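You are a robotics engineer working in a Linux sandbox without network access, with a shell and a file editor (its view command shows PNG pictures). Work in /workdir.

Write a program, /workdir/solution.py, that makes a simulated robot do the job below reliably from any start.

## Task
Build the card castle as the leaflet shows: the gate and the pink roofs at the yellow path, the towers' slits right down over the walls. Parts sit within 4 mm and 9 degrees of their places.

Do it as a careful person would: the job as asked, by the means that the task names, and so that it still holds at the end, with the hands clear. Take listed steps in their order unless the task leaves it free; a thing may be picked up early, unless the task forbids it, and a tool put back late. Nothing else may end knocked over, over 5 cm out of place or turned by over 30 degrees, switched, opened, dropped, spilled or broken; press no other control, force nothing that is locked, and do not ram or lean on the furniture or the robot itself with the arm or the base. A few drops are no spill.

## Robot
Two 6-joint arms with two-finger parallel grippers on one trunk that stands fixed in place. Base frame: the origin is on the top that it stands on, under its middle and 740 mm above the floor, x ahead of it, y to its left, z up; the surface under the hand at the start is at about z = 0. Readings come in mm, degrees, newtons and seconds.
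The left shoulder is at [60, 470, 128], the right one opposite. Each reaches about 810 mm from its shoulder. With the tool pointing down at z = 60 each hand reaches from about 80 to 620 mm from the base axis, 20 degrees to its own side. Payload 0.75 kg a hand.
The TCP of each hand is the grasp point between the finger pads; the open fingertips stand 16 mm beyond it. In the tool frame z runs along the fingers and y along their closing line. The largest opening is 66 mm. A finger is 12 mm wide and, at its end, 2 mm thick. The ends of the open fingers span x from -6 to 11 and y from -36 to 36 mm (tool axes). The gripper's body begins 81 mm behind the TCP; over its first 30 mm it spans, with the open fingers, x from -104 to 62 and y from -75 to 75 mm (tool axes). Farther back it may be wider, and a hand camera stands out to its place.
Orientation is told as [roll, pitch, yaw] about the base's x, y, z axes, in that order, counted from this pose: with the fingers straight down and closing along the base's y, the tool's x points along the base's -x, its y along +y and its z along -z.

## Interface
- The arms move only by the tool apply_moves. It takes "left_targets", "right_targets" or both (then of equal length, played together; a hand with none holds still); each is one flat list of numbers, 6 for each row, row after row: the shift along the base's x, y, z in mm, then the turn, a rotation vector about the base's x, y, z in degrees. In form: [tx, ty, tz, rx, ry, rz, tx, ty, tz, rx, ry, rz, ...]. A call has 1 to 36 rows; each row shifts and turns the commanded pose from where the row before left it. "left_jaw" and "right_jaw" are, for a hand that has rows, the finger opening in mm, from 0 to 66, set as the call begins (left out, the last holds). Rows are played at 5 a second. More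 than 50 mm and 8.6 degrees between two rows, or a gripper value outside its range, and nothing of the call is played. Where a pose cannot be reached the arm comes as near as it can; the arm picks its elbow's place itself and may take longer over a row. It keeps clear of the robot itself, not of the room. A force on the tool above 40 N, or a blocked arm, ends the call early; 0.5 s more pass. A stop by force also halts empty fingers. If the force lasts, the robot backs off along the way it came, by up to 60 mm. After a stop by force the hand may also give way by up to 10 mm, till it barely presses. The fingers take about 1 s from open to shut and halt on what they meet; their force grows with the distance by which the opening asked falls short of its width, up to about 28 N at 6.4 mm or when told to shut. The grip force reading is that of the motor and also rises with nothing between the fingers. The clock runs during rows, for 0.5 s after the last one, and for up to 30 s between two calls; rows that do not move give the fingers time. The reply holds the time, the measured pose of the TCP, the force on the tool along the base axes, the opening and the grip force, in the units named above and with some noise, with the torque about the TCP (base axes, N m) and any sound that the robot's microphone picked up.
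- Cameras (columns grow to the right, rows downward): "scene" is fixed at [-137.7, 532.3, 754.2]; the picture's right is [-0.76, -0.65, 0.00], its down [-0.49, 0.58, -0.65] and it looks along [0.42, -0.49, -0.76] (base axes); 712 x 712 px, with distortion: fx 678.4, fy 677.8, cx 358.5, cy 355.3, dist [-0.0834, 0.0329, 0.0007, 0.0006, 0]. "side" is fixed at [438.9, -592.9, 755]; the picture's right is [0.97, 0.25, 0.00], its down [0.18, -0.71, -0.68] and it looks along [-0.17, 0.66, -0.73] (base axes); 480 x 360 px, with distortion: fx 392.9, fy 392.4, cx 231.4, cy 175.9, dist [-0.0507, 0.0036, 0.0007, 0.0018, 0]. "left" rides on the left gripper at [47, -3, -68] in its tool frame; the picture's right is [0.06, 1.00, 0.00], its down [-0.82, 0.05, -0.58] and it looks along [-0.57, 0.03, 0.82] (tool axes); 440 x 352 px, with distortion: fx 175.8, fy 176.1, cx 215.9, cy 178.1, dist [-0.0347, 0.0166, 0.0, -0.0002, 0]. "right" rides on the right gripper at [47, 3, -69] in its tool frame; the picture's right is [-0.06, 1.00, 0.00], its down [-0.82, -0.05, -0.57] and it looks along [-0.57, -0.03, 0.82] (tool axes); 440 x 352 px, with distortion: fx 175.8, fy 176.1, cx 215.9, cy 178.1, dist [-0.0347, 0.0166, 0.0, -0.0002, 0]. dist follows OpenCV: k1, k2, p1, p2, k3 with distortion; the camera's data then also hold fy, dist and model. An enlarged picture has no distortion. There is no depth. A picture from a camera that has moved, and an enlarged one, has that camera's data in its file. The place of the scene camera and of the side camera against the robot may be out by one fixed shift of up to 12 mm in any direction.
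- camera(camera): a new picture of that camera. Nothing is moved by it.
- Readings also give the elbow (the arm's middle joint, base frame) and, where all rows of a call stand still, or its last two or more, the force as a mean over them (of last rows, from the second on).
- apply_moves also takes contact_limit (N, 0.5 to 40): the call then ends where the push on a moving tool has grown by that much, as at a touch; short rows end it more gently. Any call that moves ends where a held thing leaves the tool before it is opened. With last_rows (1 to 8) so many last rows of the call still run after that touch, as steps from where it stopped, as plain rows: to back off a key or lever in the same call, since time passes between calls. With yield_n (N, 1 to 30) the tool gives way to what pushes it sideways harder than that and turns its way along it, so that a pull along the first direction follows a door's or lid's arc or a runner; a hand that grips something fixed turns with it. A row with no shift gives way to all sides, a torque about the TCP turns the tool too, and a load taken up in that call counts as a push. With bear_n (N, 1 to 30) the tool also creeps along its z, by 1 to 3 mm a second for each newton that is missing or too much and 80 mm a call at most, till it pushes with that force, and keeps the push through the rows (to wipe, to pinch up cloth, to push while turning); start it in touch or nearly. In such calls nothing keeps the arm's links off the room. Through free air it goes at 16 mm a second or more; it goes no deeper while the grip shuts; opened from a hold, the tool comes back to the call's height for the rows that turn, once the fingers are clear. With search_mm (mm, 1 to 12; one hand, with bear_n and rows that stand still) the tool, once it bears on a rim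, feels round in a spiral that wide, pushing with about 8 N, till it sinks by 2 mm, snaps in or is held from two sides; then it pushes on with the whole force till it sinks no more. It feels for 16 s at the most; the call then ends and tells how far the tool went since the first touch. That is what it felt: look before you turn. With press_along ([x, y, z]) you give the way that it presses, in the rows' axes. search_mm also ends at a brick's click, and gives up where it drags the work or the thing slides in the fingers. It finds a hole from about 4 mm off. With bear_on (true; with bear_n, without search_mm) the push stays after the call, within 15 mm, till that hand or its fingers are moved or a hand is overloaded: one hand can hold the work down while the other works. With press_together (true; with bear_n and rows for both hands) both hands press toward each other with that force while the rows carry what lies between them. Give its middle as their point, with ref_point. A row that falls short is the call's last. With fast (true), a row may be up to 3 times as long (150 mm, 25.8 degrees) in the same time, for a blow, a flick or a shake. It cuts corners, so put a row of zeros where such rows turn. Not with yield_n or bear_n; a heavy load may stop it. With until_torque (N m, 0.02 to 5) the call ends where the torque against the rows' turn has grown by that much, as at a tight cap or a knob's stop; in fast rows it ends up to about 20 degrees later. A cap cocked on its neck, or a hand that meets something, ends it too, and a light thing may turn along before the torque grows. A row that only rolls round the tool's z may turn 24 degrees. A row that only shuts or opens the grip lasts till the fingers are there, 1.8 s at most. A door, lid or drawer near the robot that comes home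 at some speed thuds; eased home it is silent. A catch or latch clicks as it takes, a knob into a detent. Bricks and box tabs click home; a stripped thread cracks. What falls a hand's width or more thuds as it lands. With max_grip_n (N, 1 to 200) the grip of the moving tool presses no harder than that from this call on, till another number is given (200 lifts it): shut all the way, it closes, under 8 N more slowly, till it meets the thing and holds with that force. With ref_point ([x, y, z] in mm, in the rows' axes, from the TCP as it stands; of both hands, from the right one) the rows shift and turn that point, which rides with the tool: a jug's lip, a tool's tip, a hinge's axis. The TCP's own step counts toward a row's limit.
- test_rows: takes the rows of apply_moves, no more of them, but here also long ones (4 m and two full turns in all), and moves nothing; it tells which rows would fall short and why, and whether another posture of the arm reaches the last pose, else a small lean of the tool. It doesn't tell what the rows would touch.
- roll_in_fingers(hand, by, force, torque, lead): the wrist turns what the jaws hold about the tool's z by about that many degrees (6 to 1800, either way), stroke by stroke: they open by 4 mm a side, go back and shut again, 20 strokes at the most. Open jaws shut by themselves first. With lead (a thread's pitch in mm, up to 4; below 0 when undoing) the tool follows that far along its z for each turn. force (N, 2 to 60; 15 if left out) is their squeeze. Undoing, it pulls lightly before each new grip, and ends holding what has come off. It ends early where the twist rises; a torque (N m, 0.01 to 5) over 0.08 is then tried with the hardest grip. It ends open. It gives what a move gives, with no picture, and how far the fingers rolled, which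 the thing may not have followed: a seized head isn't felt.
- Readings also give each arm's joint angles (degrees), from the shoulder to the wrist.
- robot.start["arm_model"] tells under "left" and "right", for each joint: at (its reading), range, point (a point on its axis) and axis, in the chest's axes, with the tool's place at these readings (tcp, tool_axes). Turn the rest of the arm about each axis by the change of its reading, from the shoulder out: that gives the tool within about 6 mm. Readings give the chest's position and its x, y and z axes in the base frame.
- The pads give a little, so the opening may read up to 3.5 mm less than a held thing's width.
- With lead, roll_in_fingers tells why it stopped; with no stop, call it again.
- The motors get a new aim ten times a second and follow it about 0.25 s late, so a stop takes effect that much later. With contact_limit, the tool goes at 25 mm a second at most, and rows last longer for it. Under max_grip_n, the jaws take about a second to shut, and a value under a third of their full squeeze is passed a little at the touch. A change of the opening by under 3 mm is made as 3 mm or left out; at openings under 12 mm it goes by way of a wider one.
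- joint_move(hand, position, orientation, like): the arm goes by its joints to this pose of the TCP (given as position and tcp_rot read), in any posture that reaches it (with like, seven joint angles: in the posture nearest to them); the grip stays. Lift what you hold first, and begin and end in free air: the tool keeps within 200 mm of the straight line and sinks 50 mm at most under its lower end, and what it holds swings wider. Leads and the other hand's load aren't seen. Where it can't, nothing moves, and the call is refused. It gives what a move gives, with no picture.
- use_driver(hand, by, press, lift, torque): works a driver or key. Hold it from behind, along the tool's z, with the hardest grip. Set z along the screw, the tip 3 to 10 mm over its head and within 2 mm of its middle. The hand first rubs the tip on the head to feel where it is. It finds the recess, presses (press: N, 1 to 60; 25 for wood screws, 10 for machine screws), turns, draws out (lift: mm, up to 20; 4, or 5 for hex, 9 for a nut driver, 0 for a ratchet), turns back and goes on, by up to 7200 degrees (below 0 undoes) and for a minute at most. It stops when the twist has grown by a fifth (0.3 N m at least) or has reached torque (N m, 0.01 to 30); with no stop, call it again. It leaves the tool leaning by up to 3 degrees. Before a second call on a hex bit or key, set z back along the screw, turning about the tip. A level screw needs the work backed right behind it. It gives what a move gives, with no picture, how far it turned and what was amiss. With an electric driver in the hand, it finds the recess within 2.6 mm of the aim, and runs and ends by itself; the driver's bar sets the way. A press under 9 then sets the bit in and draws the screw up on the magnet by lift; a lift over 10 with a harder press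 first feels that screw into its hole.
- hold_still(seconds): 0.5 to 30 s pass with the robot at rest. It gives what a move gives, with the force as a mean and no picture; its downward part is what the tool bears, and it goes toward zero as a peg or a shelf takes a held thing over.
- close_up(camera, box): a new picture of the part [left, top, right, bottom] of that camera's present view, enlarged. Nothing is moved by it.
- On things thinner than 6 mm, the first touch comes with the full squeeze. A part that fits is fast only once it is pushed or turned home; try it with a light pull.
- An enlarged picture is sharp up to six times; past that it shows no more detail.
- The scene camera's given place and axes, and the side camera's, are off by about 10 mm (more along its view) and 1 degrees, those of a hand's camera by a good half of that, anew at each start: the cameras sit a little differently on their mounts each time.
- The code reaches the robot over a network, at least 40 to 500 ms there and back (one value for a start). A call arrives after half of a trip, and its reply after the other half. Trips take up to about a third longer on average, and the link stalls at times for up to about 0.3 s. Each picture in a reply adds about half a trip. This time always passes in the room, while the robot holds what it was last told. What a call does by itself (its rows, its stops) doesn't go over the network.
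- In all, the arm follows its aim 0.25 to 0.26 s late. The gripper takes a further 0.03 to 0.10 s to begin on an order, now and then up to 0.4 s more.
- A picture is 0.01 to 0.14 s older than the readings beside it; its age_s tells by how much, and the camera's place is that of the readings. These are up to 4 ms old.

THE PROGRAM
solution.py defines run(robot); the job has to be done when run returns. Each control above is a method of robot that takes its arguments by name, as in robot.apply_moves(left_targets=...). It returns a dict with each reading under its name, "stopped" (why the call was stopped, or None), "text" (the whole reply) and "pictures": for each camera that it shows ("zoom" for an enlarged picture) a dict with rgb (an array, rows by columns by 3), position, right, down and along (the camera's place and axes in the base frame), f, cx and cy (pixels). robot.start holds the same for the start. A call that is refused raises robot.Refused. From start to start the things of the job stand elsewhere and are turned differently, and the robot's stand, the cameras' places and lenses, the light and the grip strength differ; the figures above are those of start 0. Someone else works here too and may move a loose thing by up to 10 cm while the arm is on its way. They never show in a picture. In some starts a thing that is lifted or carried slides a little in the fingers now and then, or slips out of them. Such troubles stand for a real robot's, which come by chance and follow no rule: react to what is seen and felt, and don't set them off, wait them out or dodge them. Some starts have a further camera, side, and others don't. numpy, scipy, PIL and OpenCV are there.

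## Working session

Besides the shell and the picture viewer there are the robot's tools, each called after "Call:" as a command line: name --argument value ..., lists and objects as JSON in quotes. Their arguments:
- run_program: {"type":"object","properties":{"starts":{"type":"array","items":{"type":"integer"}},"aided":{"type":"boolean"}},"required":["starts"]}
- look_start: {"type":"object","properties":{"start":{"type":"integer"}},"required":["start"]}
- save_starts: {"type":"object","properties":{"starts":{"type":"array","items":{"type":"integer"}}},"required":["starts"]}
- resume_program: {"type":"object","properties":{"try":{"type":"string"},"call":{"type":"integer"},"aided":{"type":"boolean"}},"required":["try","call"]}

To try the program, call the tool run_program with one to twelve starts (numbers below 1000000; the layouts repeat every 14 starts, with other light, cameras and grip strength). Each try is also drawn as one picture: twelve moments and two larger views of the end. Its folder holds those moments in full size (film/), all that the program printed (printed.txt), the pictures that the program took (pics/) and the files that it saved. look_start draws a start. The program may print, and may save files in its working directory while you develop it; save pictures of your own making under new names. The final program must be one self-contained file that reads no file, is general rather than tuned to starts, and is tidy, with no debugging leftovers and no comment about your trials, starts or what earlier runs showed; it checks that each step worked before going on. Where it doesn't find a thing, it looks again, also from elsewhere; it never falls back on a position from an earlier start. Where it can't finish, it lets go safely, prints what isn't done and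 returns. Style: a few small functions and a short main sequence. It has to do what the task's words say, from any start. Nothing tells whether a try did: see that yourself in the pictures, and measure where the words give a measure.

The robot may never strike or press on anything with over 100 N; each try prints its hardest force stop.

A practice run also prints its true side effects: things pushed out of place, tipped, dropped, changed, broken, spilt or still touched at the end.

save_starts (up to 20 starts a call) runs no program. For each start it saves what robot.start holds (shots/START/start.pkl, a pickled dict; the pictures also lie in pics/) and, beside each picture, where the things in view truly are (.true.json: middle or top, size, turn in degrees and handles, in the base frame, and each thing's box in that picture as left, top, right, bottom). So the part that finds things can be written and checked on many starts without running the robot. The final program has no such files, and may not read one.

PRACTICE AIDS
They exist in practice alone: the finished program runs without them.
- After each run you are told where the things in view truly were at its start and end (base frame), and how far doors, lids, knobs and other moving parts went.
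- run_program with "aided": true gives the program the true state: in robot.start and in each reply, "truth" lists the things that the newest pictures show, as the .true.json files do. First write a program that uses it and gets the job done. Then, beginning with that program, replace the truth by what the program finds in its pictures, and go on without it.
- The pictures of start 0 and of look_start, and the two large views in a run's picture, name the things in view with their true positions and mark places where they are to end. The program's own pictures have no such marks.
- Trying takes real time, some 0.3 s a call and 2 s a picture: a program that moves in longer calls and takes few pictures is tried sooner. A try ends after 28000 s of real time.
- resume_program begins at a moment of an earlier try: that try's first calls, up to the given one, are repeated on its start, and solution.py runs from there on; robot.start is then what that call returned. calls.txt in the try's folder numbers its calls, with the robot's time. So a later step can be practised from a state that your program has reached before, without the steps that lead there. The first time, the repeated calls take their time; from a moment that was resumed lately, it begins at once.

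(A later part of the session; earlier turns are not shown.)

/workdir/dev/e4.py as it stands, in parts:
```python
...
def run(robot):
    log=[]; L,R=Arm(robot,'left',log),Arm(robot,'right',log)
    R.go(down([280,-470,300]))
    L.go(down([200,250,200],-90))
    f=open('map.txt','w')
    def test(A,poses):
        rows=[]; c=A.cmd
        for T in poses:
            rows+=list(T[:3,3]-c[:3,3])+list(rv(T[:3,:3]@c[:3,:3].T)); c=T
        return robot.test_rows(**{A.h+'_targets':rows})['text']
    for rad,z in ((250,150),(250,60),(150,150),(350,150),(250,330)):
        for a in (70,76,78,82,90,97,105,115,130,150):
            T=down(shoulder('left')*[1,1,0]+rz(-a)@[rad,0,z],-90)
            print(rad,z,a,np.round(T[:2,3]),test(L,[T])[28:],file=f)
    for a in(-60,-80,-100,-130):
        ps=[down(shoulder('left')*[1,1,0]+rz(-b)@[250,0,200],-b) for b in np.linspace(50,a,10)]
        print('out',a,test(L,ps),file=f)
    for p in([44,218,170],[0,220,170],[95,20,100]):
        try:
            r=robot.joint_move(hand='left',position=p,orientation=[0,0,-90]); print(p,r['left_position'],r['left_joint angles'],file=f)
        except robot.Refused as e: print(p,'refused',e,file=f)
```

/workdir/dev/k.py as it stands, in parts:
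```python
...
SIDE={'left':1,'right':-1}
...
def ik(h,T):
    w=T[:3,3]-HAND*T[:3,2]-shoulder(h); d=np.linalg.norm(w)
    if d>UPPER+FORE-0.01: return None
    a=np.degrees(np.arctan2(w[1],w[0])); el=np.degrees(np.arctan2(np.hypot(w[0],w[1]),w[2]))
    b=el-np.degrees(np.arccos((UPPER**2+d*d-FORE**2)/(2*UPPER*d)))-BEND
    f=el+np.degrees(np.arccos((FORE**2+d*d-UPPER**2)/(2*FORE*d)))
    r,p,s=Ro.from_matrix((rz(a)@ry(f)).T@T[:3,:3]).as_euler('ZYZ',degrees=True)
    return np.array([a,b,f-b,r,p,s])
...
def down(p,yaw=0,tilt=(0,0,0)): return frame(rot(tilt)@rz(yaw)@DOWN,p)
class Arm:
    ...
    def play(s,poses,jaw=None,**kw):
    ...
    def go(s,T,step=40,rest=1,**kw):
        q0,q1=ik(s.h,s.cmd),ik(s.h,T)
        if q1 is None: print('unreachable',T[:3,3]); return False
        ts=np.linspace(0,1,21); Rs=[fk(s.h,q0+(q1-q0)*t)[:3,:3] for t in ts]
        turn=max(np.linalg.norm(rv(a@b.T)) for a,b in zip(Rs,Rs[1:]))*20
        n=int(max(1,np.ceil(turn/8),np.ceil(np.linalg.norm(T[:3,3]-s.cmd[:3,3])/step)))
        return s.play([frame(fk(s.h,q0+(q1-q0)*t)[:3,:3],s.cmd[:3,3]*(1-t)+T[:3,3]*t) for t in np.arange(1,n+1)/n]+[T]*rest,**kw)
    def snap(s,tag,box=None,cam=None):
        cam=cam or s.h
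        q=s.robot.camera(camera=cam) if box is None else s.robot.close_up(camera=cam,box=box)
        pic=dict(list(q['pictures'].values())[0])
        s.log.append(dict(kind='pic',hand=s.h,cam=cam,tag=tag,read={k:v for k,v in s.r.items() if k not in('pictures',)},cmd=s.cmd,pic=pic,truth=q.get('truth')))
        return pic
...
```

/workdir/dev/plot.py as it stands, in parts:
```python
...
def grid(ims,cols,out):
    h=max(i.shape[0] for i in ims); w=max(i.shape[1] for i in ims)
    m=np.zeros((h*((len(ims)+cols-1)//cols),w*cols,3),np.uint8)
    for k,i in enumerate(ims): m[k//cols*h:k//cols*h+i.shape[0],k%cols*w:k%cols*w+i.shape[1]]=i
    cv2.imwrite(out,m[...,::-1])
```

```bash
cd /workdir; cat runs/008*/map.txt | sed 's/the arm would meet//; s/row 1 (row 1://; s/posture reaches the last pose from here//'
```

```text
250 150 70 [146. 235.] 
250 150 76 [120. 227.] 
250 150 78 [112. 225.]   the robot's body; short by 7.0 mm and 0.0 degrees; no clear ; it does with the tool turned by [0.0, 15.0, 0.0] degrees about the base axes)
250 150 82 [ 95. 222.]   the robot's body; short by 26.0 mm and 0.0 degrees; no clear ; it does with the tool turned by [0.0, 15.0, 0.0] degrees about the base axes)
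250 150 90 [ 60. 220.]   the robot's body; short by 61.0 mm and 0.0 degrees; no clear ; it does with the tool turned by [0.0, 30.0, -1.0] degrees about the base axes)
250 150 97 [ 30. 222.]   the robot's body; short by 91.0 mm and 0.0 degrees; no clear ; it does with the tool turned by [0.0, 30.0, -1.0] degrees about the base axes)
250 150 105 [ -5. 229.]   the robot's body; short by 124.0 mm and 0.0 degrees; no clear )
250 150 115 [-46. 243.]   the robot's body; short by 163.0 mm and 0.0 degrees; no clear )
250 150 130 [-101.  278.]   the robot's body; short by 216.0 mm and 0.0 degrees; no clear )
250 150 150 [-157.  345.]   the robot's body; short by 275.0 mm and 0.0 degrees; no clear )
250 60 70 [146. 235.] 
250 60 76 [120. 227.] 
250 60 78 [112. 225.]   the robot's body; short by 10.0 mm and 0.0 degrees; no clear ; it does with the tool turned by [0.0, 15.0, 0.0] degrees about the base axes)
250 60 82 [ 95. 222.]   the robot's body; short by 37.0 mm and 0.0 degrees; no clear ; it does with the tool turned by [0.0, 15.0, 0.0] degrees about the base axes)
250 60 90 [ 60. 220.]   the robot's body; short by 81.0 mm and 0.0 degrees; no clear ; it does with the tool turned by [0.0, 30.0, -1.0] degrees about the base axes)
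250 60 97 [ 30. 222.]   the robot's body; short by 113.0 mm and 0.0 degrees; no clear ; it does with the tool turned by [0.0, 30.0, -1.0] degrees about the base axes)
250 60 105 [ -5. 229.]   the robot's body; short by 146.0 mm and 0.0 degrees; no clear )
250 60 115 [-46. 243.]   the robot's body; short by 184.0 mm and 0.0 degrees; no clear )
250 60 130 [-101.  278.]   the robot's body; short by 235.0 mm and 0.0 degrees; no clear )
250 60 150 [-157.  345.]   the robot's body; short by 292.0 mm and 0.0 degrees; no clear )
150 150 70 [111. 329.] 
150 150 76 [ 96. 324.] 
150 150 78 [ 91. 323.]   the robot's body; short by 6.0 mm and 0.0 degrees; no clear ; it does with the tool turned by [0.0, 15.0, 0.0] degrees about the base axes)
150 150 82 [ 81. 321.]   the robot's body; short by 23.0 mm and 0.0 degrees; no clear ; it does with the tool turned by [0.0, 15.0, 0.0] degrees about the base axes)
150 150 90 [ 60. 320.]   the robot's body; short by 48.0 mm and 0.0 degrees; no clear ; it does with the tool turned by [0.0, 15.0, 0.0] degrees about the base axes)
150 150 97 [ 42. 321.]   the robot's body; short by 69.0 mm and 0.0 degrees; no clear ; it does with the tool turned by [0.0, 30.0, -1.0] degrees about the base axes)
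150 150 105 [ 21. 325.]   the robot's body; short by 92.0 mm and 0.0 degrees; no clear ; it does with the tool turned by [0.0, 30.0, -1.0] degrees about the base axes)
150 150 115 [ -3. 334.]   the robot's body; short by 118.0 mm and 0.0 degrees; no clear ; it does with the tool turned by [0.0, 30.0, -1.0] degrees about the base axes)
150 150 130 [-36. 355.]   the robot's body; short by 155.0 mm and 0.0 degrees; no clear )
150 150 150 [-70. 395.]   the robot's body; short by 196.0 mm and 0.0 degrees; no clear )
350 150 70 [180. 141.] 
350 150 76 [145. 130.] 
350 150 78 [133. 128.]   the robot's body; short by 12.0 mm and 0.0 degrees; no clear ; it does with the tool turned by [0.0, 15.0, 0.0] degrees about the base axes)
350 150 82 [109. 123.]   the robot's body; short by 45.0 mm and 0.0 degrees; no clear ; it does with the tool turned by [0.0, 15.0, 0.0] degrees about the base axes)
350 150 90 [ 60. 120.]   the robot's body; short by 96.0 mm and 0.0 degrees; no clear ; it does with the tool turned by [0.0, 30.0, -1.0] degrees about the base axes)
350 150 97 [ 17. 123.]   the robot's body; short by 134.0 mm and 0.0 degrees; no clear )
350 150 105 [-31. 132.]   the robot's body; short by 174.0 mm and 0.0 degrees; no clear )
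350 150 115 [-88. 153.]   the robot's body; short by 221.0 mm and 0.0 degrees; no clear )
350 150 130 [-165.  202.]   the robot's body; short by 284.0 mm and 0.0 degrees; no clear )
350 150 150 [-243.  295.]   the robot's body; short by 356.0 mm and 0.0 degrees; no clear )
250 330 70 [146. 235.] 
250 330 76 [120. 227.] 
250 330 78 [112. 225.]   the robot's body; short by 10.0 mm and 0.0 degrees; no clear ; it does with the tool turned by [0.0, 15.0, 0.0] degrees about the base axes)
250 330 82 [ 95. 222.]   the robot's body; short by 36.0 mm and 0.0 degrees; no clear ; it does with the tool turned by [0.0, 15.0, 0.0] degrees about the base axes)
250 330 90 [ 60. 220.]   the robot's body; short by 77.0 mm and 0.0 degrees; no clear ; it does with the tool turned by [0.0, 30.0, -1.0] degrees about the base axes)
250 330 97 [ 30. 222.]   the robot's body; short by 109.0 mm and 0.0 degrees; no clear ; it does with the tool turned by [0.0, 30.0, -1.0] degrees about the base axes)
250 330 105 [ -5. 229.]   the robot's body; short by 142.0 mm and 0.0 degrees; no clear )
250 330 115 [-46. 243.]   the robot's body; short by 180.0 mm and 0.0 degrees; no clear )
250 330 130 [-101.  278.]   the robot's body; short by 231.0 mm and 0.0 degrees; no clear )
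250 330 150 [-157.  345.]   the robot's body; short by 288.0 mm and 0.0 degrees; no clear )
out -60 every row is in reach
out -80 left hand would fall short: row 10 (row 10:  the robot's body; short by 63.0 mm and 14.0 degrees; no clear ; it does with the tool turned by [5.0, 30.0, 1.0] degrees about the base axes)
out -100 left hand would fall short: row 8, 9, 10 (row 8:  the robot's body; short by 7.0 mm and 2.0 degrees; no clear )
out -130 left hand would fall short: row 7, 8, 9, 10 (row 7:  the robot's body; short by 22.0 mm and 5.0 degrees; no clear )
[44, 218, 170] refused it found no way there; nothing moved
[0, 220, 170] refused it found no way there; nothing moved
[95, 20, 100] refused it found no way there; nothing moved
```

```bash
cd /workdir; cat > dev/e5.py <<'E'
def run(robot):
    log=[]; arms=[Arm(robot,h,log) for h in('left','right')]
    base=[t for t in robot.start['truth'] if t['name']=='castle base'][0]['centre']
    rng=np.random.default_rng(int(base[0]))
    for A in arms:
        s=SIDE[A.h]; p=A.cmd[:3,3]
        A.go(down([min(p[0],330),p[1],max(p[2],300)])); A.go(down([280,s*450,300]))
    for A in arms:
        s=SIDE[A.h]
        for p,yaw,tilt in [([210,s*400,300],-90,0),([210,s*290,300],-90,10),([210,s*170,290],-90,10),([200,s*300,260],-180,0),([200,s*150,260],-180,0)]:
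            A.go(down(p,yaw*s,(s*tilt,0,0))); A.snap('survey')
            if p[1]==s*400:
                for jaw in(3,30,66):
                    A.play([A.cmd]*6,jaw=jaw); A.snap('fingers%d'%jaw,[110,100,330,276])
        for yaw,t in ((-180,(0,25,0)),(-135,(-20,20,0)),(-90,(-25,0,0)),(-90,(0,0,0)),(-45,(0,20,0)),(0,(0,30,0)),(0,(-20,5,0)),(45,(-15,15,0))):
            T=down([0,0,0],yaw*s,(s*t[0],t[1],0))
            view=T[:3,:3]@[-0.3,0,0.95]; cam=np.array([base[0],base[1],10])-view*235
            T[:3,3]=cam-T[:3,:3]@[47,0,-68]
            while abs(ik(A.h,T)[0])>75: T[0,3]+=5
            A.go(T); A.snap('base')
        A.go(down([220,s*200,280])); A.go(down([280,s*450,300]))
    arms[0].snap('scene',cam='scene')
    pickle.dump(dict(log=log,truth=robot.start['truth']),open('log.pkl','wb'))
E
cat dev/k.py dev/e5.py > solution.py
```

```text
(no output)
```

Call:
run_program --starts '[0,1,2,4,10,12]' --aided true

```text
start 0: the program crashed; ended at 25 s after 19 calls; force stops 0; side effects: none; picture: runs/009_start0/film.png
truly, at the start (base frame, mm): castle base middle [216.0, -49.0, 10.0], turned -91.0 degrees; gate wall middle [305.0, -262.0, 38.0], turned 91.0 degrees; slit tower middle [125.0, -329.0, 54.0], turned -120.0 degrees; pink tower roof middle [331.0, 156.0, 39.0], turned -110.0 degrees; castle wall middle [260.0, -262.0, 38.0], turned 91.0 degrees; slit tower middle [158.0, -217.0, 54.0], turned 116.0 degrees; pink tower roof middle [207.0, 243.0, 39.0], turned -67.0 degrees; castle wall middle [215.0, -263.0, 38.0], turned 91.0 degrees; slit tower middle [10.0, 195.0, 22.0], turned -78.0 degrees; blue tower roof middle [353.0, 271.0, 39.0], turned -75.0 degrees; castle wall middle [350.0, -261.0, 38.0], turned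 91.0 degrees; slit tower middle [107.0, 293.0, 54.0], turned 130.0 degrees; blue tower roof middle [202.0, 112.0, 36.0], turned -134.0 degrees; tower board middle [219.0, 214.0, 3.0], turned 92.0 degrees; wall board middle [235.0, -263.0, 10.0], turned 91.0 degrees
truly, at the end (base frame, mm): castle base middle [216.0, -49.0, 10.0], turned -91.0 degrees; gate wall middle [305.0, -262.0, 38.0], turned 91.0 degrees; slit tower middle [125.0, -329.0, 54.0], turned -120.0 degrees; pink tower roof middle [331.0, 156.0, 39.0], turned -110.0 degrees; castle wall middle [260.0, -262.0, 38.0], turned 91.0 degrees; slit tower middle [158.0, -217.0, 54.0], turned 116.0 degrees; pink tower roof middle [207.0, 243.0, 39.0], turned -67.0 degrees; castle wall middle [215.0, -263.0, 38.0], turned 91.0 degrees; slit tower middle [10.0, 195.0, 22.0], turned -78.0 degrees; blue tower roof middle [353.0, 271.0, 39.0], turned -75.0 degrees; castle wall middle [350.0, -261.0, 38.0], turned 91.0 degrees; slit tower middle [107.0, 293.0, 54.0], turned 130.0 degrees; blue tower roof middle [202.0, 112.0, 36.0], turned -134.0 degrees; tower board middle [219.0, 214.0, 3.0], turned 92.0 degrees; wall board middle [235.0, -263.0, 10.0], turned 91.0 degrees; castle leaflet middle [-171.0, 109.0, 133.0], turned 93.0 degrees
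unreachable [288.7  -8.5 300. ]
Traceback (most recent call last):
  File "solution.py", line 81, in run
    while abs(ik(A.h,T)[0])>75: T[0,3]+=5
              ~~~~~~~~~^^^
TypeError: 'NoneType' object is not subscriptable

start 1: the program ran to its end; ended at 99 s after 73 calls; force stops 0; side effects: none; picture: runs/009_start1/film.png
truly, at the start (base frame, mm): castle base middle [210.0, -4.0, 10.0], turned -92.0 degrees; gate wall middle [55.0, 200.0, 38.0], turned -90.0 degrees; slit tower middle [239.0, 270.0, 54.0], turned -45.0 degrees; pink tower roof middle [44.0, -201.0, 39.0], turned 79.0 degrees; castle wall middle [100.0, 200.0, 38.0], turned -90.0 degrees; slit tower middle [257.0, 141.0, 54.0], turned 93.0 degrees; pink tower roof middle [153.0, -305.0, 39.0], turned -18.0 degrees; castle wall middle [145.0, 200.0, 38.0], turned -90.0 degrees; slit tower middle [309.0, -152.0, 22.0], turned 158.0 degrees; blue tower roof middle [28.0, -286.0, 39.0], turned 79.0 degrees; castle wall middle [10.0, 200.0, 38.0], turned -90.0 degrees; slit tower middle [307.0, -313.0, 44.0], turned -93.0 degrees; blue tower roof middle [133.0, -218.0, 39.0], turned 79.0 degrees; coin chute middle [330.0, -695.0, 46.0], turned 180.0 degrees; tower board middle [125.0, -260.0, 3.0], turned -101.0 degrees; castle leaflet middle [443.0, -105.0, 133.0], turned -94.0 degrees
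truly, at the end (base frame, mm): castle base middle [210.0, -4.0, 10.0], turned -92.0 degrees; gate wall middle [55.0, 200.0, 38.0], turned -90.0 degrees; slit tower middle [239.0, 270.0, 54.0], turned -45.0 degrees; pink tower roof middle [44.0, -201.0, 39.0], turned 79.0 degrees; castle wall middle [100.0, 200.0, 38.0], turned -90.0 degrees; slit tower middle [257.0, 141.0, 54.0], turned 93.0 degrees; pink tower roof middle [153.0, -305.0, 39.0], turned -18.0 degrees; castle wall middle [145.0, 200.0, 38.0], turned -90.0 degrees; slit tower middle [309.0, -152.0, 22.0], turned 158.0 degrees; blue tower roof middle [28.0, -286.0, 39.0], turned 79.0 degrees; castle wall middle [10.0, 200.0, 38.0], turned -90.0 degrees; slit tower middle [307.0, -313.0, 44.0], turned -93.0 degrees; blue tower roof middle [133.0, -218.0, 39.0], turned 79.0 degrees; coin chute middle [330.0, -695.0, 46.0], turned 180.0 degrees; tower board middle [125.0, -260.0, 3.0], turned -101.0 degrees; wall board middle [125.0, 200.0, 10.0], turned -90.0 degrees
STOP None ['left hand out of reach, approached as far as the arm can: row 6 (row 6: the arm is stretched; short by 5.0 mm and 1.0 degrees)']

start 2: the program ran to its end; ended at 84 s after 73 calls; force stops 0; side effects: none; picture: runs/009_start2/film.png
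truly, at the start (base frame, mm): castle base middle [160.0, -30.0, 10.0], turned -90.0 degrees; gate wall middle [40.0, 216.0, 38.0], turned -95.0 degrees; slit tower middle [211.0, 283.0, 54.0], turned -130.0 degrees; pink tower roof middle [7.0, -214.0, 39.0], turned 101.0 degrees; castle wall middle [85.0, 212.0, 38.0], turned -95.0 degrees; slit tower middle [138.0, 78.0, 33.0], turned -8.0 degrees; pink tower roof middle [135.0, -324.0, 39.0], turned 130.0 degrees; castle wall middle [130.0, 208.0, 38.0], turned -95.0 degrees; slit tower middle [211.0, -174.0, 54.0], turned -111.0 degrees; blue tower roof middle [25.0, -323.0, 39.0], turned 20.0 degrees; castle wall middle [-4.0, 220.0, 38.0], turned -95.0 degrees; slit tower middle [318.0, -292.0, 22.0], turned -86.0 degrees; blue tower roof middle [129.0, -187.0, 39.0], turned -76.0 degrees; coin chute middle [330.0, -695.0, 46.0], turned 180.0 degrees; tower board middle [110.0, -258.0, 3.0], turned -89.0 degrees; castle leaflet middle [438.0, -56.0, 133.0], turned -83.0 degrees
truly, at the end (base frame, mm): castle base middle [160.0, -30.0, 10.0], turned -90.0 degrees; gate wall middle [40.0, 216.0, 38.0], turned -95.0 degrees; slit tower middle [211.0, 283.0, 54.0], turned -130.0 degrees; pink tower roof middle [7.0, -214.0, 39.0], turned 101.0 degrees; castle wall middle [85.0, 212.0, 38.0], turned -95.0 degrees; slit tower middle [138.0, 78.0, 33.0], turned -8.0 degrees; pink tower roof middle [135.0, -324.0, 39.0], turned 130.0 degrees; castle wall middle [130.0, 208.0, 38.0], turned -95.0 degrees; slit tower middle [211.0, -174.0, 54.0], turned -111.0 degrees; blue tower roof middle [25.0, -323.0, 39.0], turned 20.0 degrees; castle wall middle [-4.0, 220.0, 38.0], turned -95.0 degrees; slit tower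 middle [318.0, -292.0, 22.0], turned -86.0 degrees; blue tower roof middle [129.0, -187.0, 39.0], turned -76.0 degrees; coin chute middle [330.0, -695.0, 46.0], turned 180.0 degrees; tower board middle [110.0, -258.0, 3.0], turned -89.0 degrees; wall board middle [110.0, 210.0, 10.0], turned -95.0 degrees

start 4: the program crashed; ended at 64 s after 54 calls; force stops 0; side effects: none; picture: runs/009_start4/film.png
truly, at the start (base frame, mm): castle base middle [182.0, 39.0, 10.0], turned -89.0 degrees; gate wall middle [35.0, 258.0, 38.0], turned -94.0 degrees; slit tower middle [160.0, 359.0, 50.0], turned -141.0 degrees; pink tower roof middle [3.0, -152.0, 39.0], turned -32.0 degrees; castle wall middle [80.0, 255.0, 38.0], turned -94.0 degrees; slit tower middle [232.0, 218.0, 54.0], turned 59.0 degrees; pink tower roof middle [117.0, -260.0, 39.0], turned 84.0 degrees; castle wall middle [125.0, 252.0, 38.0], turned -94.0 degrees; slit tower middle [244.0, -189.0, 54.0], turned -57.0 degrees; blue tower roof middle [2.0, -288.0, 39.0], turned -18.0 degrees; castle wall middle [-10.0, 262.0, 38.0], turned -94.0 degrees; slit tower middle [186.0, -257.0, 54.0], turned -103.0 degrees; blue tower roof middle [125.0, -120.0, 36.0], turned -176.0 degrees; tower board middle [122.0, -217.0, 3.0], turned -96.0 degrees; coin chute middle [330.0, -645.0, 46.0], turned 180.0 degrees
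truly, at the end (base frame, mm): castle base middle [182.0, 39.0, 10.0], turned -89.0 degrees; gate wall middle [35.0, 258.0, 38.0], turned -94.0 degrees; slit tower middle [160.0, 359.0, 50.0], turned -141.0 degrees; pink tower roof middle [3.0, -152.0, 39.0], turned -32.0 degrees; castle wall middle [80.0, 255.0, 38.0], turned -94.0 degrees; slit tower middle [232.0, 218.0, 54.0], turned 59.0 degrees; pink tower roof middle [117.0, -260.0, 39.0], turned 84.0 degrees; castle wall middle [125.0, 252.0, 38.0], turned -94.0 degrees; slit tower middle [244.0, -189.0, 54.0], turned -57.0 degrees; blue tower roof middle [2.0, -288.0, 39.0], turned -18.0 degrees; castle wall middle [-10.0, 262.0, 38.0], turned -94.0 degrees; slit tower middle [186.0, -257.0, 54.0], turned -103.0 degrees; blue tower roof middle [125.0, -120.0, 36.0], turned -176.0 degrees; tower board middle [122.0, -217.0, 3.0], turned -96.0 degrees; castle leaflet middle [498.0, -4.0, 133.0], turned -81.0 degrees; wall board middle [105.0, 253.0, 10.0], turned -94.0 degrees
Traceback (most recent call last):
  File "solution.py", line 81, in run
    while abs(ik(A.h,T)[0])>75: T[0,3]+=5
              ~~~~~~~~~^^^
TypeError: 'NoneType' object is not subscriptable

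start 10: the program ran to its end; ended at 91 s after 73 calls; force stops 0; side effects: none; picture: runs/009_start10/film.png
truly, at the start (base frame, mm): castle base middle [184.0, -7.0, 10.0], turned -91.0 degrees; gate wall middle [87.0, 215.0, 38.0], turned -94.0 degrees; slit tower middle [236.0, 273.0, 54.0], turned 144.0 degrees; pink tower roof middle [0.0, -174.0, 36.0], turned -8.0 degrees; castle wall middle [132.0, 211.0, 38.0], turned -94.0 degrees; slit tower middle [217.0, 152.0, 54.0], turned -13.0 degrees; pink tower roof middle [145.0, -345.0, 39.0], turned -26.0 degrees; castle wall middle [177.0, 208.0, 38.0], turned -94.0 degrees; slit tower middle [224.0, -122.0, 31.0], turned 7.0 degrees; blue tower roof middle [14.0, -282.0, 39.0], turned 0.0 degrees; castle wall middle [42.0, 218.0, 38.0], turned -94.0 degrees; slit tower middle [226.0, -305.0, 54.0], turned -118.0 degrees; blue tower roof middle [148.0, -222.0, 39.0], turned 85.0 degrees; castle leaflet middle [461.0, -93.0, 133.0], turned -96.0 degrees; tower board middle [144.0, -264.0, 3.0], turned -95.0 degrees; wall board middle [157.0, 210.0, 10.0], turned -94.0 degrees
truly, at the end (base frame, mm): castle base middle [184.0, -7.0, 10.0], turned -91.0 degrees; gate wall middle [87.0, 215.0, 38.0], turned -94.0 degrees; slit tower middle [236.0, 273.0, 54.0], turned 144.0 degrees; pink tower roof middle [0.0, -174.0, 36.0], turned -8.0 degrees; castle wall middle [132.0, 211.0, 38.0], turned -94.0 degrees; slit tower middle [217.0, 152.0, 54.0], turned -13.0 degrees; pink tower roof middle [145.0, -345.0, 39.0], turned -26.0 degrees; castle wall middle [177.0, 208.0, 38.0], turned -94.0 degrees; slit tower middle [224.0, -122.0, 31.0], turned 7.0 degrees; blue tower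 roof middle [14.0, -282.0, 39.0], turned 0.0 degrees; castle wall middle [42.0, 218.0, 38.0], turned -94.0 degrees; slit tower middle [226.0, -305.0, 54.0], turned -118.0 degrees; blue tower roof middle [148.0, -222.0, 39.0], turned 85.0 degrees; coin chute middle [330.0, -695.0, 46.0], turned -180.0 degrees; tower board middle [144.0, -264.0, 3.0], turned -95.0 degrees; wall board middle [157.0, 210.0, 10.0], turned -94.0 degrees

start 12: the program ran to its end; ended at 124 s after 73 calls; force stops 0; side effects: none; picture: runs/009_start12/film.png
truly, at the start (base frame, mm): castle base middle [160.0, 20.0, 10.0], turned -90.0 degrees; gate wall middle [51.0, 239.0, 38.0], turned -85.0 degrees; slit tower middle [228.0, 409.0, 22.0], turned -163.0 degrees; pink tower roof middle [44.0, -112.0, 36.0], turned 4.0 degrees; castle wall middle [95.0, 243.0, 38.0], turned -85.0 degrees; slit tower middle [227.0, 173.0, 54.0], turned 120.0 degrees; pink tower roof middle [125.0, -253.0, 39.0], turned 90.0 degrees; castle wall middle [140.0, 247.0, 38.0], turned -85.0 degrees; slit tower middle [198.0, -82.0, 34.0], turned 173.0 degrees; blue tower roof middle [4.0, -257.0, 39.0], turned -32.0 degrees; castle wall middle [6.0, 235.0, 38.0], turned -85.0 degrees; slit tower middle [251.0, -370.0, 22.0], turned 22.0 degrees; blue tower roof middle [125.0, -167.0, 39.0], turned 90.0 degrees; coin chute middle [330.0, -645.0, 46.0], turned 180.0 degrees; tower board middle [125.0, -210.0, 3.0], turned -90.0 degrees; castle leaflet middle [432.0, 4.0, 133.0], turned -105.0 degrees
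truly, at the end (base frame, mm): castle base middle [160.0, 20.0, 10.0], turned -90.0 degrees; gate wall middle [51.0, 239.0, 38.0], turned -85.0 degrees; slit tower middle [228.0, 409.0, 22.0], turned -163.0 degrees; pink tower roof middle [44.0, -112.0, 36.0], turned 4.0 degrees; castle wall middle [95.0, 243.0, 38.0], turned -85.0 degrees; slit tower middle [227.0, 173.0, 54.0], turned 120.0 degrees; pink tower roof middle [125.0, -253.0, 39.0], turned 90.0 degrees; castle wall middle [140.0, 247.0, 38.0], turned -85.0 degrees; slit tower middle [198.0, -82.0, 34.0], turned 173.0 degrees; blue tower roof middle [4.0, -257.0, 39.0], turned -32.0 degrees; castle wall middle [6.0, 235.0, 38.0], turned -85.0 degrees; slit tower middle [251.0, -370.0, 22.0], turned 22.0 degrees; blue tower roof middle [125.0, -167.0, 39.0], turned 90.0 degrees; coin chute middle [330.0, -645.0, 46.0], turned 180.0 degrees; wall board middle [120.0, 245.0, 10.0], turned -85.0 degrees; tower board middle [125.0, -210.0, 3.0], turned -90.0 degrees
```

```bash
cd /workdir; cat > dev/sheet.py <<'E'
import sys,pickle; sys.path.insert(0,'dev')
from plot import *
log=pickle.load(open(sys.argv[1],'rb'))
if isinstance(log,dict): log=log['log']
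ims=[l['pic']['rgb'] for l in log if l.get('kind')=='pic' and l['tag'].startswith(tuple(sys.argv[2].split(',')))]
grid(ims,int(sys.argv[3]),'/tmp/a.png')
E
python3 dev/sheet.py runs/009_start12/log.pkl survey,fingers 4
```

```text
(no output)
```

View /tmp/a.png

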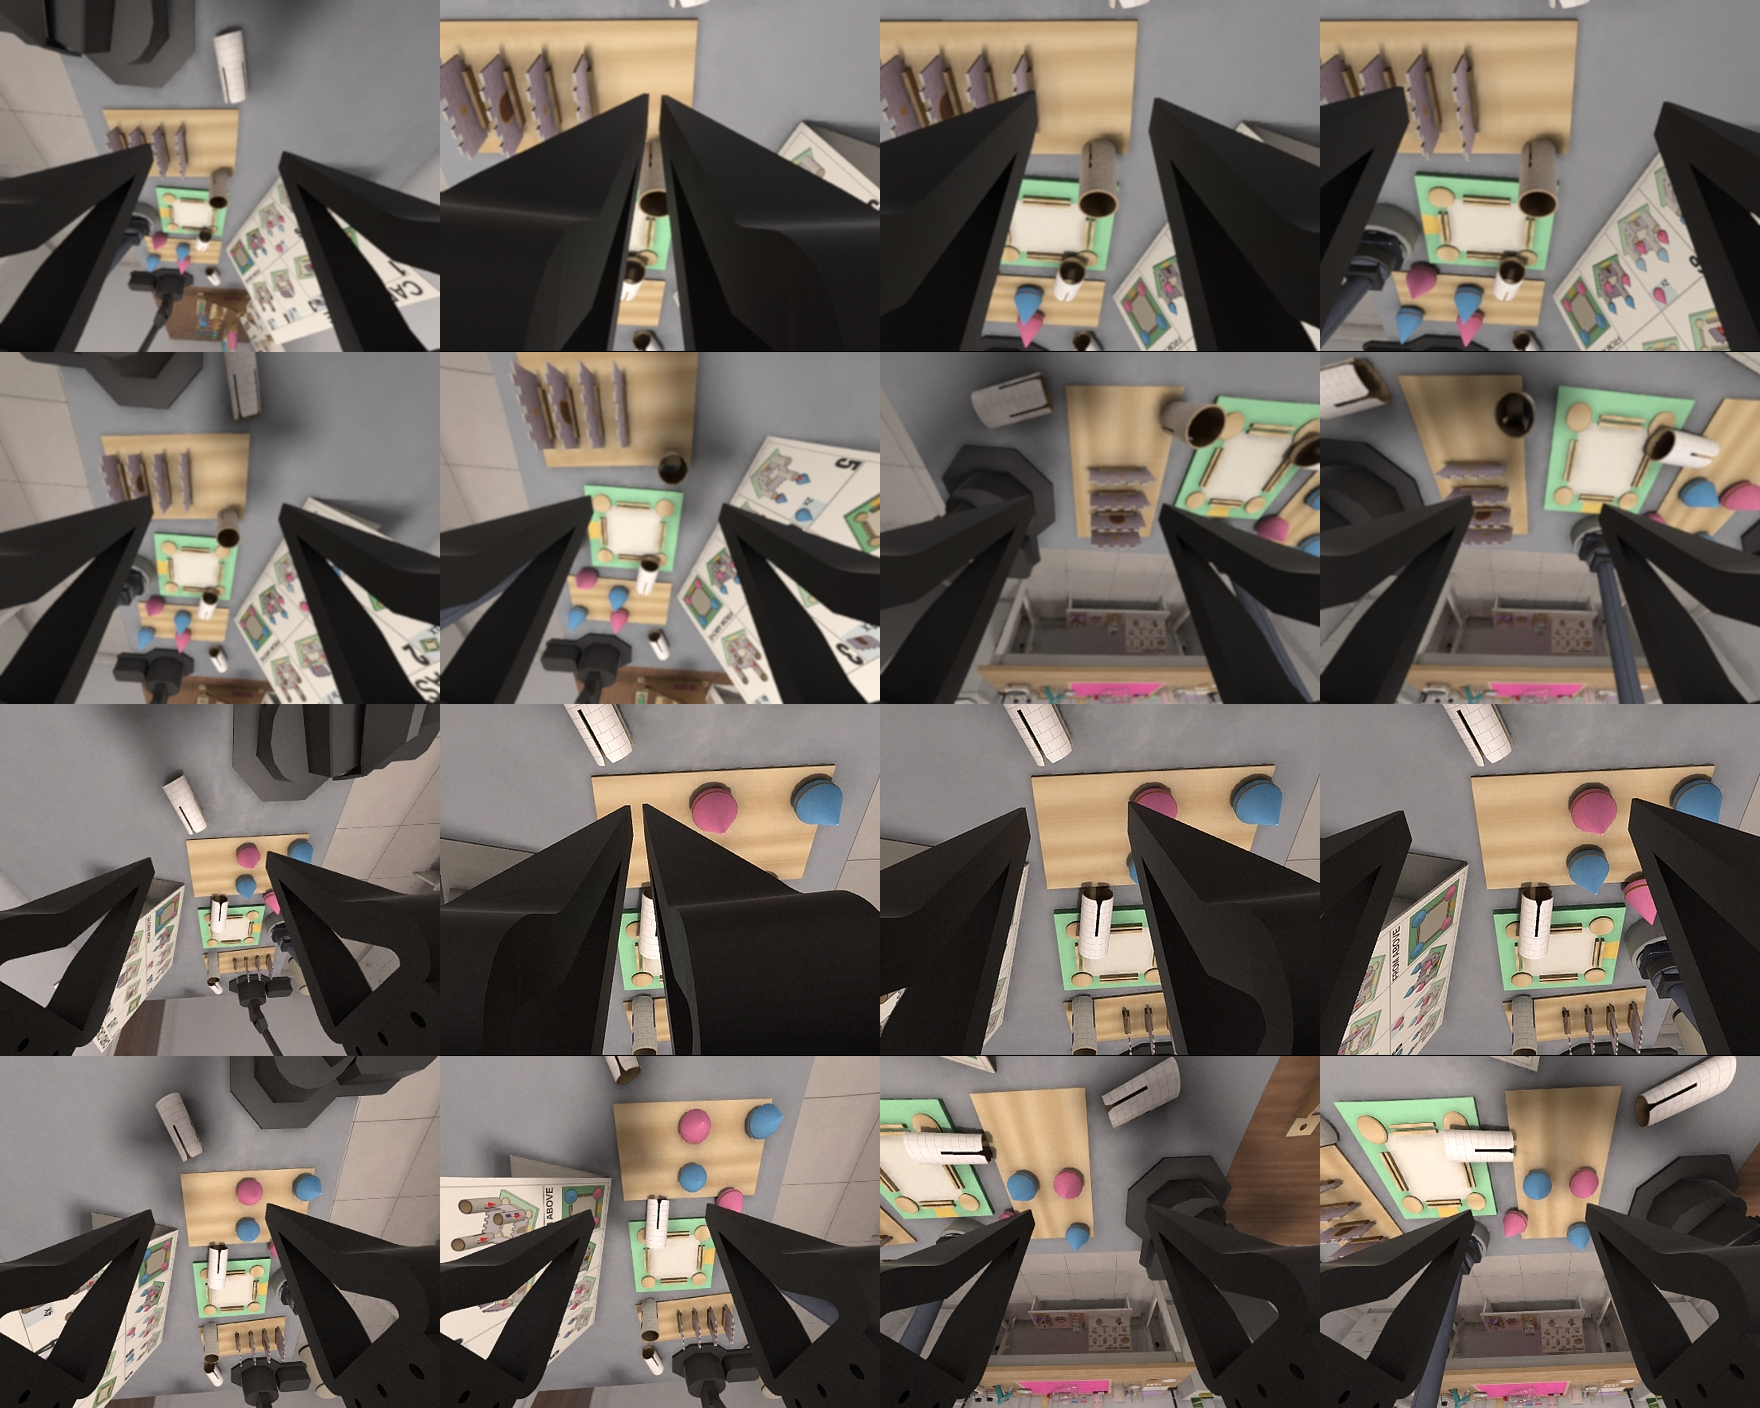

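```bash
cd /workdir; mkdir -p src; cat > src/a_geom.py <<'E'
import cv2
import numpy as np
from scipy.optimize import least_squares
from scipy.spatial import ConvexHull
from scipy.spatial.transform import Rotation

# ---------------------------------------------------------------- geometry (mm, degrees)

X, Y, Z = np.eye(3)


def unit(v):
    return v / np.maximum(np.linalg.norm(v, axis=-1, keepdims=True), 1e-9)


def frame(turn=(0, 0, 0), at=(0, 0, 0)):
    """A 4 x 4 pose from a rotation (matrix or rotation vector) and a place."""
    T = np.eye(4)
    T[:3, :3] = turn if np.ndim(turn) == 2 else cv2.Rodrigues(np.radians(np.asarray(turn, float)))[0]
    T[:3, 3] = at
    return T


def inv(T):
    return frame(T[:3, :3].T, -T[:3, :3].T @ T[:3, 3])


def apply(T, points):
    return np.asarray(points, float) @ T[:3, :3].T + T[:3, 3]


def shifted(T, by):
    return frame(at=by) @ T


def gap(A, B):
    """The shift and the rotation vector that take pose A to pose B."""
    turn = Rotation.from_matrix(B[:3, :3] @ A[:3, :3].T).as_rotvec(degrees=True)
    return np.r_[B[:3, 3] - A[:3, 3], turn]


def nudged(T, step):
    return frame(frame(step[3:])[:3, :3] @ T[:3, :3], T[:3, 3] + step[:3])


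def angle(a, b):
    return np.degrees(np.arccos(np.clip(unit(a) @ unit(b), -1, 1)))


def heading(v):
    return np.degrees(np.arctan2(v[1], v[0]))


def wrap(a):
    return (a + 180) % 360 - 180


def grid(*axes):
    return np.stack(np.meshgrid(*axes, indexing="ij"), -1).reshape(-1, len(axes)).astype(float)
E
cat > src/b_vision.py <<'E'


# ---------------------------------------------------------------- pictures and colours

# Each paint is a stretch in the plane of log(red / green), log(blue / green), with a spread.
PAINTS = {
    "green": ((-0.25, -0.17), (-0.42, -0.32), 0.08),
    "wood": ((0.13, -0.20), (0.28, -0.48), 0.08),
    "yellow": ((0.14, -0.55), (0.25, -1.00), 0.08),
    "white": ((0.01, -0.02), (0.07, -0.11), 0.05),
    "table": ((0.00, 0.03), (-0.02, 0.08), 0.03),
    "lilac": ((0.08, 0.10), (0.20, 0.17), 0.06),
    "purple": ((0.22, 0.45), (0.42, 0.90), 0.10),
    "pink": ((0.50, 0.26), (0.95, 0.48), 0.11),
    "blue": ((-0.38, 0.22), (-0.75, 0.38), 0.11),
    "hole": ((0.05, -0.10), (0.30, -0.50), 0.12),
    "black": ((0.00, 0.00), (0.03, 0.00), 0.12),
}
NAMES = list(PAINTS)


def likeness(colour, paint):
    """How much like the paint (0 to 1) colours of [log brightness, two tints] are."""
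    start, end, spread = PAINTS[paint]
    way = np.subtract(end, start, dtype=np.float32)
    off = colour[..., 1:] - np.float32(start)
    off = off - np.clip(off @ way / (way @ way), 0, 1)[..., None] * way
    dark = np.clip((4.45 - colour[..., 0]) / 0.4, 0, 1)
    lit = np.clip((colour[..., 0] - 3.6) / 0.4, 0, 1)
    return np.exp(-(off ** 2).sum(-1) / (2 * spread ** 2)) * (dark if paint in ("hole", "black") else lit)


class View:
    """A picture, its lens, and the camera's pose."""

    def __init__(self, picture, pose=None, cast=(0, 0)):
        rgb = cv2.GaussianBlur(picture["rgb"].astype(np.float32), (0, 0), 0.6) + 8
        log = np.log(rgb)
        self.colour = np.dstack([np.log(rgb.mean(2)), log[..., 0] - log[..., 1] - cast[0],
                                 log[..., 2] - log[..., 1] - cast[1]]).astype(np.float32)
        self.size = np.array(rgb.shape[1::-1])
        self.focal = np.array([picture["f"], picture.get("fy", picture["f"])])
        self.centre = np.array([picture["cx"], picture["cy"]])
        self.dist = np.array(picture.get("dist", np.zeros(5)), float)
        axes = np.array([picture["right"], picture["down"], picture["along"]]).T
        self.pose = frame(Rotation.from_matrix(axes).as_matrix(), picture["position"]) if pose is None else pose
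        self.hand = []

    @property
    def eye(self):
        return self.pose[:3, 3]

    def project(self, points):
        local = (points - self.eye) @ self.pose[:3, :3]
        flat = np.clip(local[..., :2] / np.maximum(local[..., 2:], 1e-3), -2, 2)
        x, y = flat[..., 0], flat[..., 1]
        k1, k2, p1, p2, _ = self.dist
        rr = x * x + y * y
        swell = 1 + rr * (k1 + rr * k2)
        bent = np.stack([x * swell + 2 * p1 * x * y + p2 * (rr + 2 * x * x),
                         y * swell + 2 * p2 * x * y + p1 * (rr + 2 * y * y)], -1)
        return bent * self.focal + self.centre

    def rays(self, pixels):
        flat = ((pixels - self.centre) / self.focal).reshape(-1, 1, 2)
        flat = cv2.undistortPoints(flat, np.eye(3), self.dist).reshape(-1, 2)
        return unit(np.c_[flat, np.ones(len(flat))] @ self.pose[:3, :3].T)

    def holds(self, pixels, margin=2):
        return ((pixels > margin) & (pixels < self.size - 1 - margin)).all(-1)

    def sample(self, pixels, image=None):
        image = self.colour if image is None else image
        flat = pixels.astype(np.float32).reshape(-1, 2)
        flat = np.r_[flat, np.zeros((-len(flat) % 1024, 2), np.float32)].reshape(-1, 1024, 2)
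        got = cv2.remap(image, flat, None, cv2.INTER_LINEAR, borderMode=cv2.BORDER_REPLICATE)
        return got.reshape(-1, *image.shape[2:])[:pixels.size // 2].reshape(pixels.shape[:-1] + image.shape[2:])


# ---------------------------------------------------------------- models made of convex solids

class Solid:
    """The convex hull of some corners in one paint, with points strung along its edges."""

    def __init__(self, paint, corners, traced=True, spacing=3.0):
        corners = np.asarray(corners, float)
        hull = ConvexHull(corners)
        self.paint, self.corners = NAMES.index(paint), corners[hull.vertices]
        self.planes = np.unique(hull.equations.round(5), axis=0)
        self.middle = self.corners.mean(0)
        self.radius = np.linalg.norm(self.corners - self.middle, axis=1).max()
        edges = []
        for face, others in enumerate(hull.neighbors if traced else []):
            for k, other in enumerate(others):
                normals = hull.equations[[face, other], :3]
                if face < other and normals[0] @ normals[1] < 0.99999:
                    a, b = corners[np.delete(hull.simplices[face], k)]
                    length = np.linalg.norm(b - a)
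                    count = int(np.ceil(length / spacing)) if length > 0.6 else 0
                    edges += [[a + (b - a) * (i + 0.5) / count, (b - a) / length, *normals] for i in range(count)]
        self.edges = np.array(edges).reshape(-1, 4, 3)

    def depth(self, eye, rays):
        """How far each ray from the eye runs before it enters the solid."""
        depth = np.full(len(rays), np.inf)
        to_middle = self.middle - eye
        near = np.flatnonzero(to_middle @ to_middle - (rays @ to_middle) ** 2 < self.radius ** 2)
        slope = rays[near] @ self.planes[:, :3].T
        cross = -(self.planes[:, :3] @ eye + self.planes[:, 3]) / np.where(slope == 0, 1e-12, slope)
        enter = np.where(slope < 0, cross, 0).max(1)
        leave = np.where(slope >= 0, cross, np.inf).min(1)
        depth[near] = np.where(enter < leave, enter, np.inf)
        return depth


def cast_rays(scene, eye, rays):
    """The solid that each ray meets first in a scene of (solids, pose): its number and its paint."""
    nearest, number, paint = np.full(len(rays), np.inf), np.full(len(rays), -1), np.full(len(rays), -1)
    count = 0
    for solids, pose in scene:
        local_eye, local_rays = apply(inv(pose), eye), rays @ pose[:3, :3]
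        for solid in solids:
            depth = solid.depth(local_eye, local_rays)
            hit = depth < nearest
            nearest[hit], number[hit], paint[hit] = depth[hit], count, solid.paint
            count += 1
    return number, paint


def outline(view, solids, pose, others=()):
    """The model's visible outline points: place, outward direction in the picture, paint inside and outside."""
    eye, rows, owners = apply(inv(pose), view.eye), [], []
    for number, solid in enumerate(solids):
        facing = np.einsum("ijk,ik->ij", solid.edges[:, 2:], eye - solid.edges[:, 0])
        rows.append(solid.edges[facing[:, 0] * facing[:, 1] < 0])
        owners += [number] * len(rows[-1])
    rows, owners = np.concatenate(rows), np.array(owners, int)
    points = apply(pose, rows[:, 0])
    pixels = view.project(points)
    along = unit(view.project(apply(pose, rows[:, 0] + 0.1 * rows[:, 1])) - pixels)
    out = along[:, ::-1] * [1, -1]
    bulge = view.project(apply(pose, rows[:, 0] + 0.1 * unit(rows[:, 2] + rows[:, 3]))) - pixels
    out *= np.sign((bulge * out).sum(1))[:, None]
    keep = np.flatnonzero(view.holds(pixels, 4))
    keep = keep[np.unique((pixels[keep] // 2.5) @ [1, 1000], return_index=True)[1]]
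    if not len(keep):
        return rows[keep, 0], out[keep], owners[keep], owners[keep]
    scene = [(solids, pose), *others, *view.hand]
    rays = view.rays(np.r_[pixels[keep] - 1.2 * out[keep], pixels[keep] + 1.5 * out[keep]])
    number, paint = (a.reshape(2, -1) for a in cast_rays(scene, view.eye, rays))
    seen = (number[0] == owners[keep]) & (paint[0] != paint[1]) & (paint[1] != NAMES.index("black"))
    return rows[keep[seen], 0], out[keep[seen]], paint[0, seen], paint[1, seen]


def edge_offsets(view, pixels, out, inside, outside, reach):
    """Across each outline point, the best few colour steps: their offsets in pixels and their merits."""
    steps = np.arange(-reach - 3, reach + 3.1, 0.5)
    lines = pixels[:, None] + steps[None, :, None] * out[:, None]
    side = (out[:, ::-1] * [1, -1])[:, None]
    colour = sum(view.sample(lines + k * side) for k in (-1, 0, 1)) / 3
    own, next_to = np.zeros(colour.shape[:2]), np.full(colour.shape[:2], 1.0)
    for paint in set(inside) | set(outside[outside >= 0]):
        own[inside == paint] = likeness(colour[inside == paint], NAMES[paint])
        next_to[outside == paint] = likeness(colour[outside == paint], NAMES[paint])
    linear = np.exp(colour[..., :1] + np.dstack([colour[..., 1], 0 * colour[..., 1], colour[..., 2]])
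                    - colour[..., 1:].sum(-1, keepdims=True) / 3)
    rise = np.linalg.norm(linear[:, 7:-5] - linear[:, 5:-7], axis=-1)
    step = np.linalg.norm((colour[:, 9:-3] - colour[:, 3:-9]) * [1, 2.5, 2.5], axis=-1)
    before, after = np.maximum(own[:, :-12], own[:, 2:-10]), np.minimum(own[:, 12:], own[:, 10:-2])
    beyond = np.maximum(next_to[:, 12:], next_to[:, 10:-2])
    merit = np.clip(step / 0.3 - 0.15, 0, 1) * before * (1 - 0.75 * after) * (0.4 + 0.6 * beyond)
    merit *= view.holds(lines[:, 6:-6], 1)
    low, top, high = rise[:, :-2], rise[:, 1:-1], rise[:, 2:]
    merit = merit[:, 1:-1] * ((top >= low) & (top > high))
    place = steps[7:-7] + 0.25 * np.clip((high - low) / np.maximum(2 * top - low - high, 1e-6), -1, 1)
    best = np.argsort(-merit, axis=1)[:, :3]
    return np.take_along_axis(place, best, 1), np.take_along_axis(merit, best, 1)


class Fit:
    """A fitted pose, the share of its outline that was found, their number and how firmly they fix it."""

    def __init__(self, pose, share=0.0, count=0, firmness=np.zeros((6, 6))):
        self.pose, self.share, self.count, self.firmness = pose, share, count, firmness


def pixel_rates(view, points, out, origin):
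    """How far outline points move outward in the picture for each mm and degree that the model moves."""
    moved = view.project(points[:, None] + 0.01 * np.eye(3)) - view.project(points)[:, None]
    shift = np.einsum("ijk,ik->ij", moved, out) / 0.01
    return np.c_[shift, np.radians(np.cross(points - origin, shift))]


def fit_model(views, solids, guess, doubt, others=(), reaches=(8, 4, 3), start=None):
    """Move a model onto its edges in the pictures; doubt is the guess's spread in mm and degrees."""
    prior = np.diag(1 / np.square(doubt, dtype=float)) if np.ndim(doubt) == 1 else doubt
    pose, result = guess if start is None else start, Fit(guess)
    for reach in reaches:
        marks = []
        for view in views:
            points, out, inside, outside = outline(view, solids, pose, others)
            if len(points):
                pixels = view.project(apply(pose, points))
                offsets, merits = edge_offsets(view, pixels, out, inside, outside, reach)
                marks.append((view, points, out, offsets + (pixels * out).sum(1)[:, None], merits))
        if not marks:
            return Fit(guess)
        merits = np.concatenate([m[4] for m in marks])
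        for width in np.geomspace(reach * 0.7, max(0.6, reach * 0.2), 6):
            misses = np.concatenate([found - (view.project(apply(pose, points)) * out).sum(1)[:, None]
                                     for view, points, out, found, _ in marks])
            rates = np.concatenate([pixel_rates(view, apply(pose, points), out, pose[:3, 3])
                                    for view, points, out, _, _ in marks])
            weights = merits / (1 + (misses / width) ** 2) ** 2
            best = np.arange(len(misses)), weights.argmax(1)
            trust = weights[best] * 0.3 / max(1, width) ** 2
            firmness = rates.T @ (rates * trust[:, None])
            pull = rates.T @ (trust * misses[best]) + prior @ gap(pose, guess)
            pose = nudged(pose, np.linalg.solve(firmness + prior, pull))
        good = (np.abs(misses[best]) < 1.2) & (merits[best] > 0.15)
        result = Fit(pose, good.mean(), good.sum(), firmness)
    return result
E
cat > dev/shapes0.py <<'E'
def box(x,y,z): return grid(x,y,z)
def rings(*levels,count=40):
    t=np.linspace(0,2*np.pi,count,endpoint=False)
    return np.concatenate([np.c_[r*np.cos(t),r*np.sin(t),np.full(count,z)] for r,z in levels])
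BP=dict(half=100,top=12,c=65,rd=19.7,hd=4,ch=2,rl=34,ri=2.2,ro=7.2,rh=8,rc=1.5,yard=60)
def base_model(half,top,c,rd,hd,ch,rl,ri,ro,rh,rc,yard):
    S=[Solid('green',box([-half,half],[-half,half],[0,top]),spacing=4),Solid('white',box([-yard,yard],[-yard,yard],[top,top+.05]),spacing=4),
       Solid('yellow',[(s*w,y,z) for s in(-1,1) for w,y in((24,-100),(18,-70)) for z in(top,top+.05)],traced=False)]
    for k in range(4):
        T=frame(90*k*Z)
        S.append(Solid('wood',apply(T,rings((rd,top),(rd,top+hd),(rd-ch,top+hd+ch))+[c,c,0])))
        for s in(-1,1):
            S.append(Solid('wood',apply(T,[(x,c+s*y,top+z) for x in(-rl,rl) for y,z in((ri,0),(ro,0),(ro,rh),(ri+rc,rh),(ri,rh-rc))])))
    return S
def draw(view,rgb,items,scale=2,others=()):
    im=cv2.resize(rgb,None,fx=scale,fy=scale,interpolation=cv2.INTER_CUBIC)
    for solids,pose in items:
        P,out,i,o=outline(view,solids,pose,others)
        if len(P):
            for u in (view.project(apply(pose,P))+.5)*scale-.5: cv2.circle(im,(int(round(u[0]*16)),int(round(u[1]*16))),14,(255,0,0),-1,cv2.LINE_AA,4)
    return im
def pics(run,tag=''):
    import pickle,glob
    d=pickle.load(open(glob.glob(f'/workdir/runs/{run}*/log.pkl')[0],'rb'))
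    log=d['log'] if isinstance(d,dict) else d
    return [l for l in log if 'pic' in l and l['tag'].startswith(tag)], (d.get('truth') if isinstance(d,dict) else None)
def coarse_base(view,guess):
    m=likeness(view.colour,'green')
    g=grid(np.arange(-110,111,5.),np.arange(-110,111,5.)); r=np.abs(g).max(1)
    ring=(r>88)&(r<99); outer=r>101; inner=r<50
    g=np.c_[g,np.full(len(g),12)][ring|outer|inner]; w=np.where(ring,1.,np.where(outer,-.7,-.3))[ring|outer|inner]
    best=(-1e9,)
    offs=np.c_[grid(np.arange(-36,37,4.),np.arange(-36,37,4.)),np.zeros(19*19)]
    for yaw in range(-10,11,2):
        T=nudged(guess,np.r_[0,0,0,0,0,yaw]); px=view.project(apply(T,g)[None]+offs[:,None])
        s=(view.sample(px,m)*view.holds(px))@w; k=s.argmax()
        if s[k]>best[0]: best=(s[k],shifted(T,offs[k]))
    return best[1]
E
cat > dev/env.py <<'E'
import sys,glob,pickle,time
sys.path.insert(0,'/workdir/dev')
for f in ['src/a_geom.py','src/b_vision.py','dev/shapes0.py']: exec(compile(open('/workdir/'+f).read(),f,'exec'))
import plot as PL
np.set_printoptions(suppress=True,precision=2,linewidth=170)
E
cat > dev/a2.py <<'E'
exec(open('dev/env.py').read())
L,truth=pics('009_start12','base'); b=[t for t in truth if t['name']=='castle base'][0]
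B=frame(b['yaw']*Z,[*b['centre'][:2],0]); S=base_model(**BP); ims=[]
for l in L[:3]+L[9:12]:
    v=View(l['pic']); t=time.time(); g=coarse_base(v,B); t1=time.time()
    f=fit_model([v],S,g,[30,30,30,8,8,8],reaches=(14,10,6,4,3))
    print(l['hand'],gap(B,f.pose),round(f.share,2),f.count,round(t1-t,2),round(time.time()-t1,2))
    ims.append(draw(v,l['pic']['rgb'],[(S,f.pose)],1.5))
PL.grid(ims,3,'/tmp/a.png')
E
python3 dev/a2.py
```

```text
left [ 8.34  6.51 -3.02  0.97 -1.76 -2.02] 0.76 439 0.41 0.06
left [ 2.65  9.93 -4.72  1.2  -1.56 -3.09] 0.75 471 0.4 0.06
left [ 2.74  4.56  0.25  0.72 -2.09 -2.72] 0.78 449 0.34 0.05
right [  1.27   8.95 -11.11  -1.31  -2.44  -0.72] 0.72 423 0.34 0.06
right [ 5.69 12.97 -3.6   0.29 -1.95 -0.26] 0.71 382 0.34 0.05
right [ 8.85 12.64 -8.45  0.56 -2.32 -0.79] 0.79 504 0.34 0.06
```

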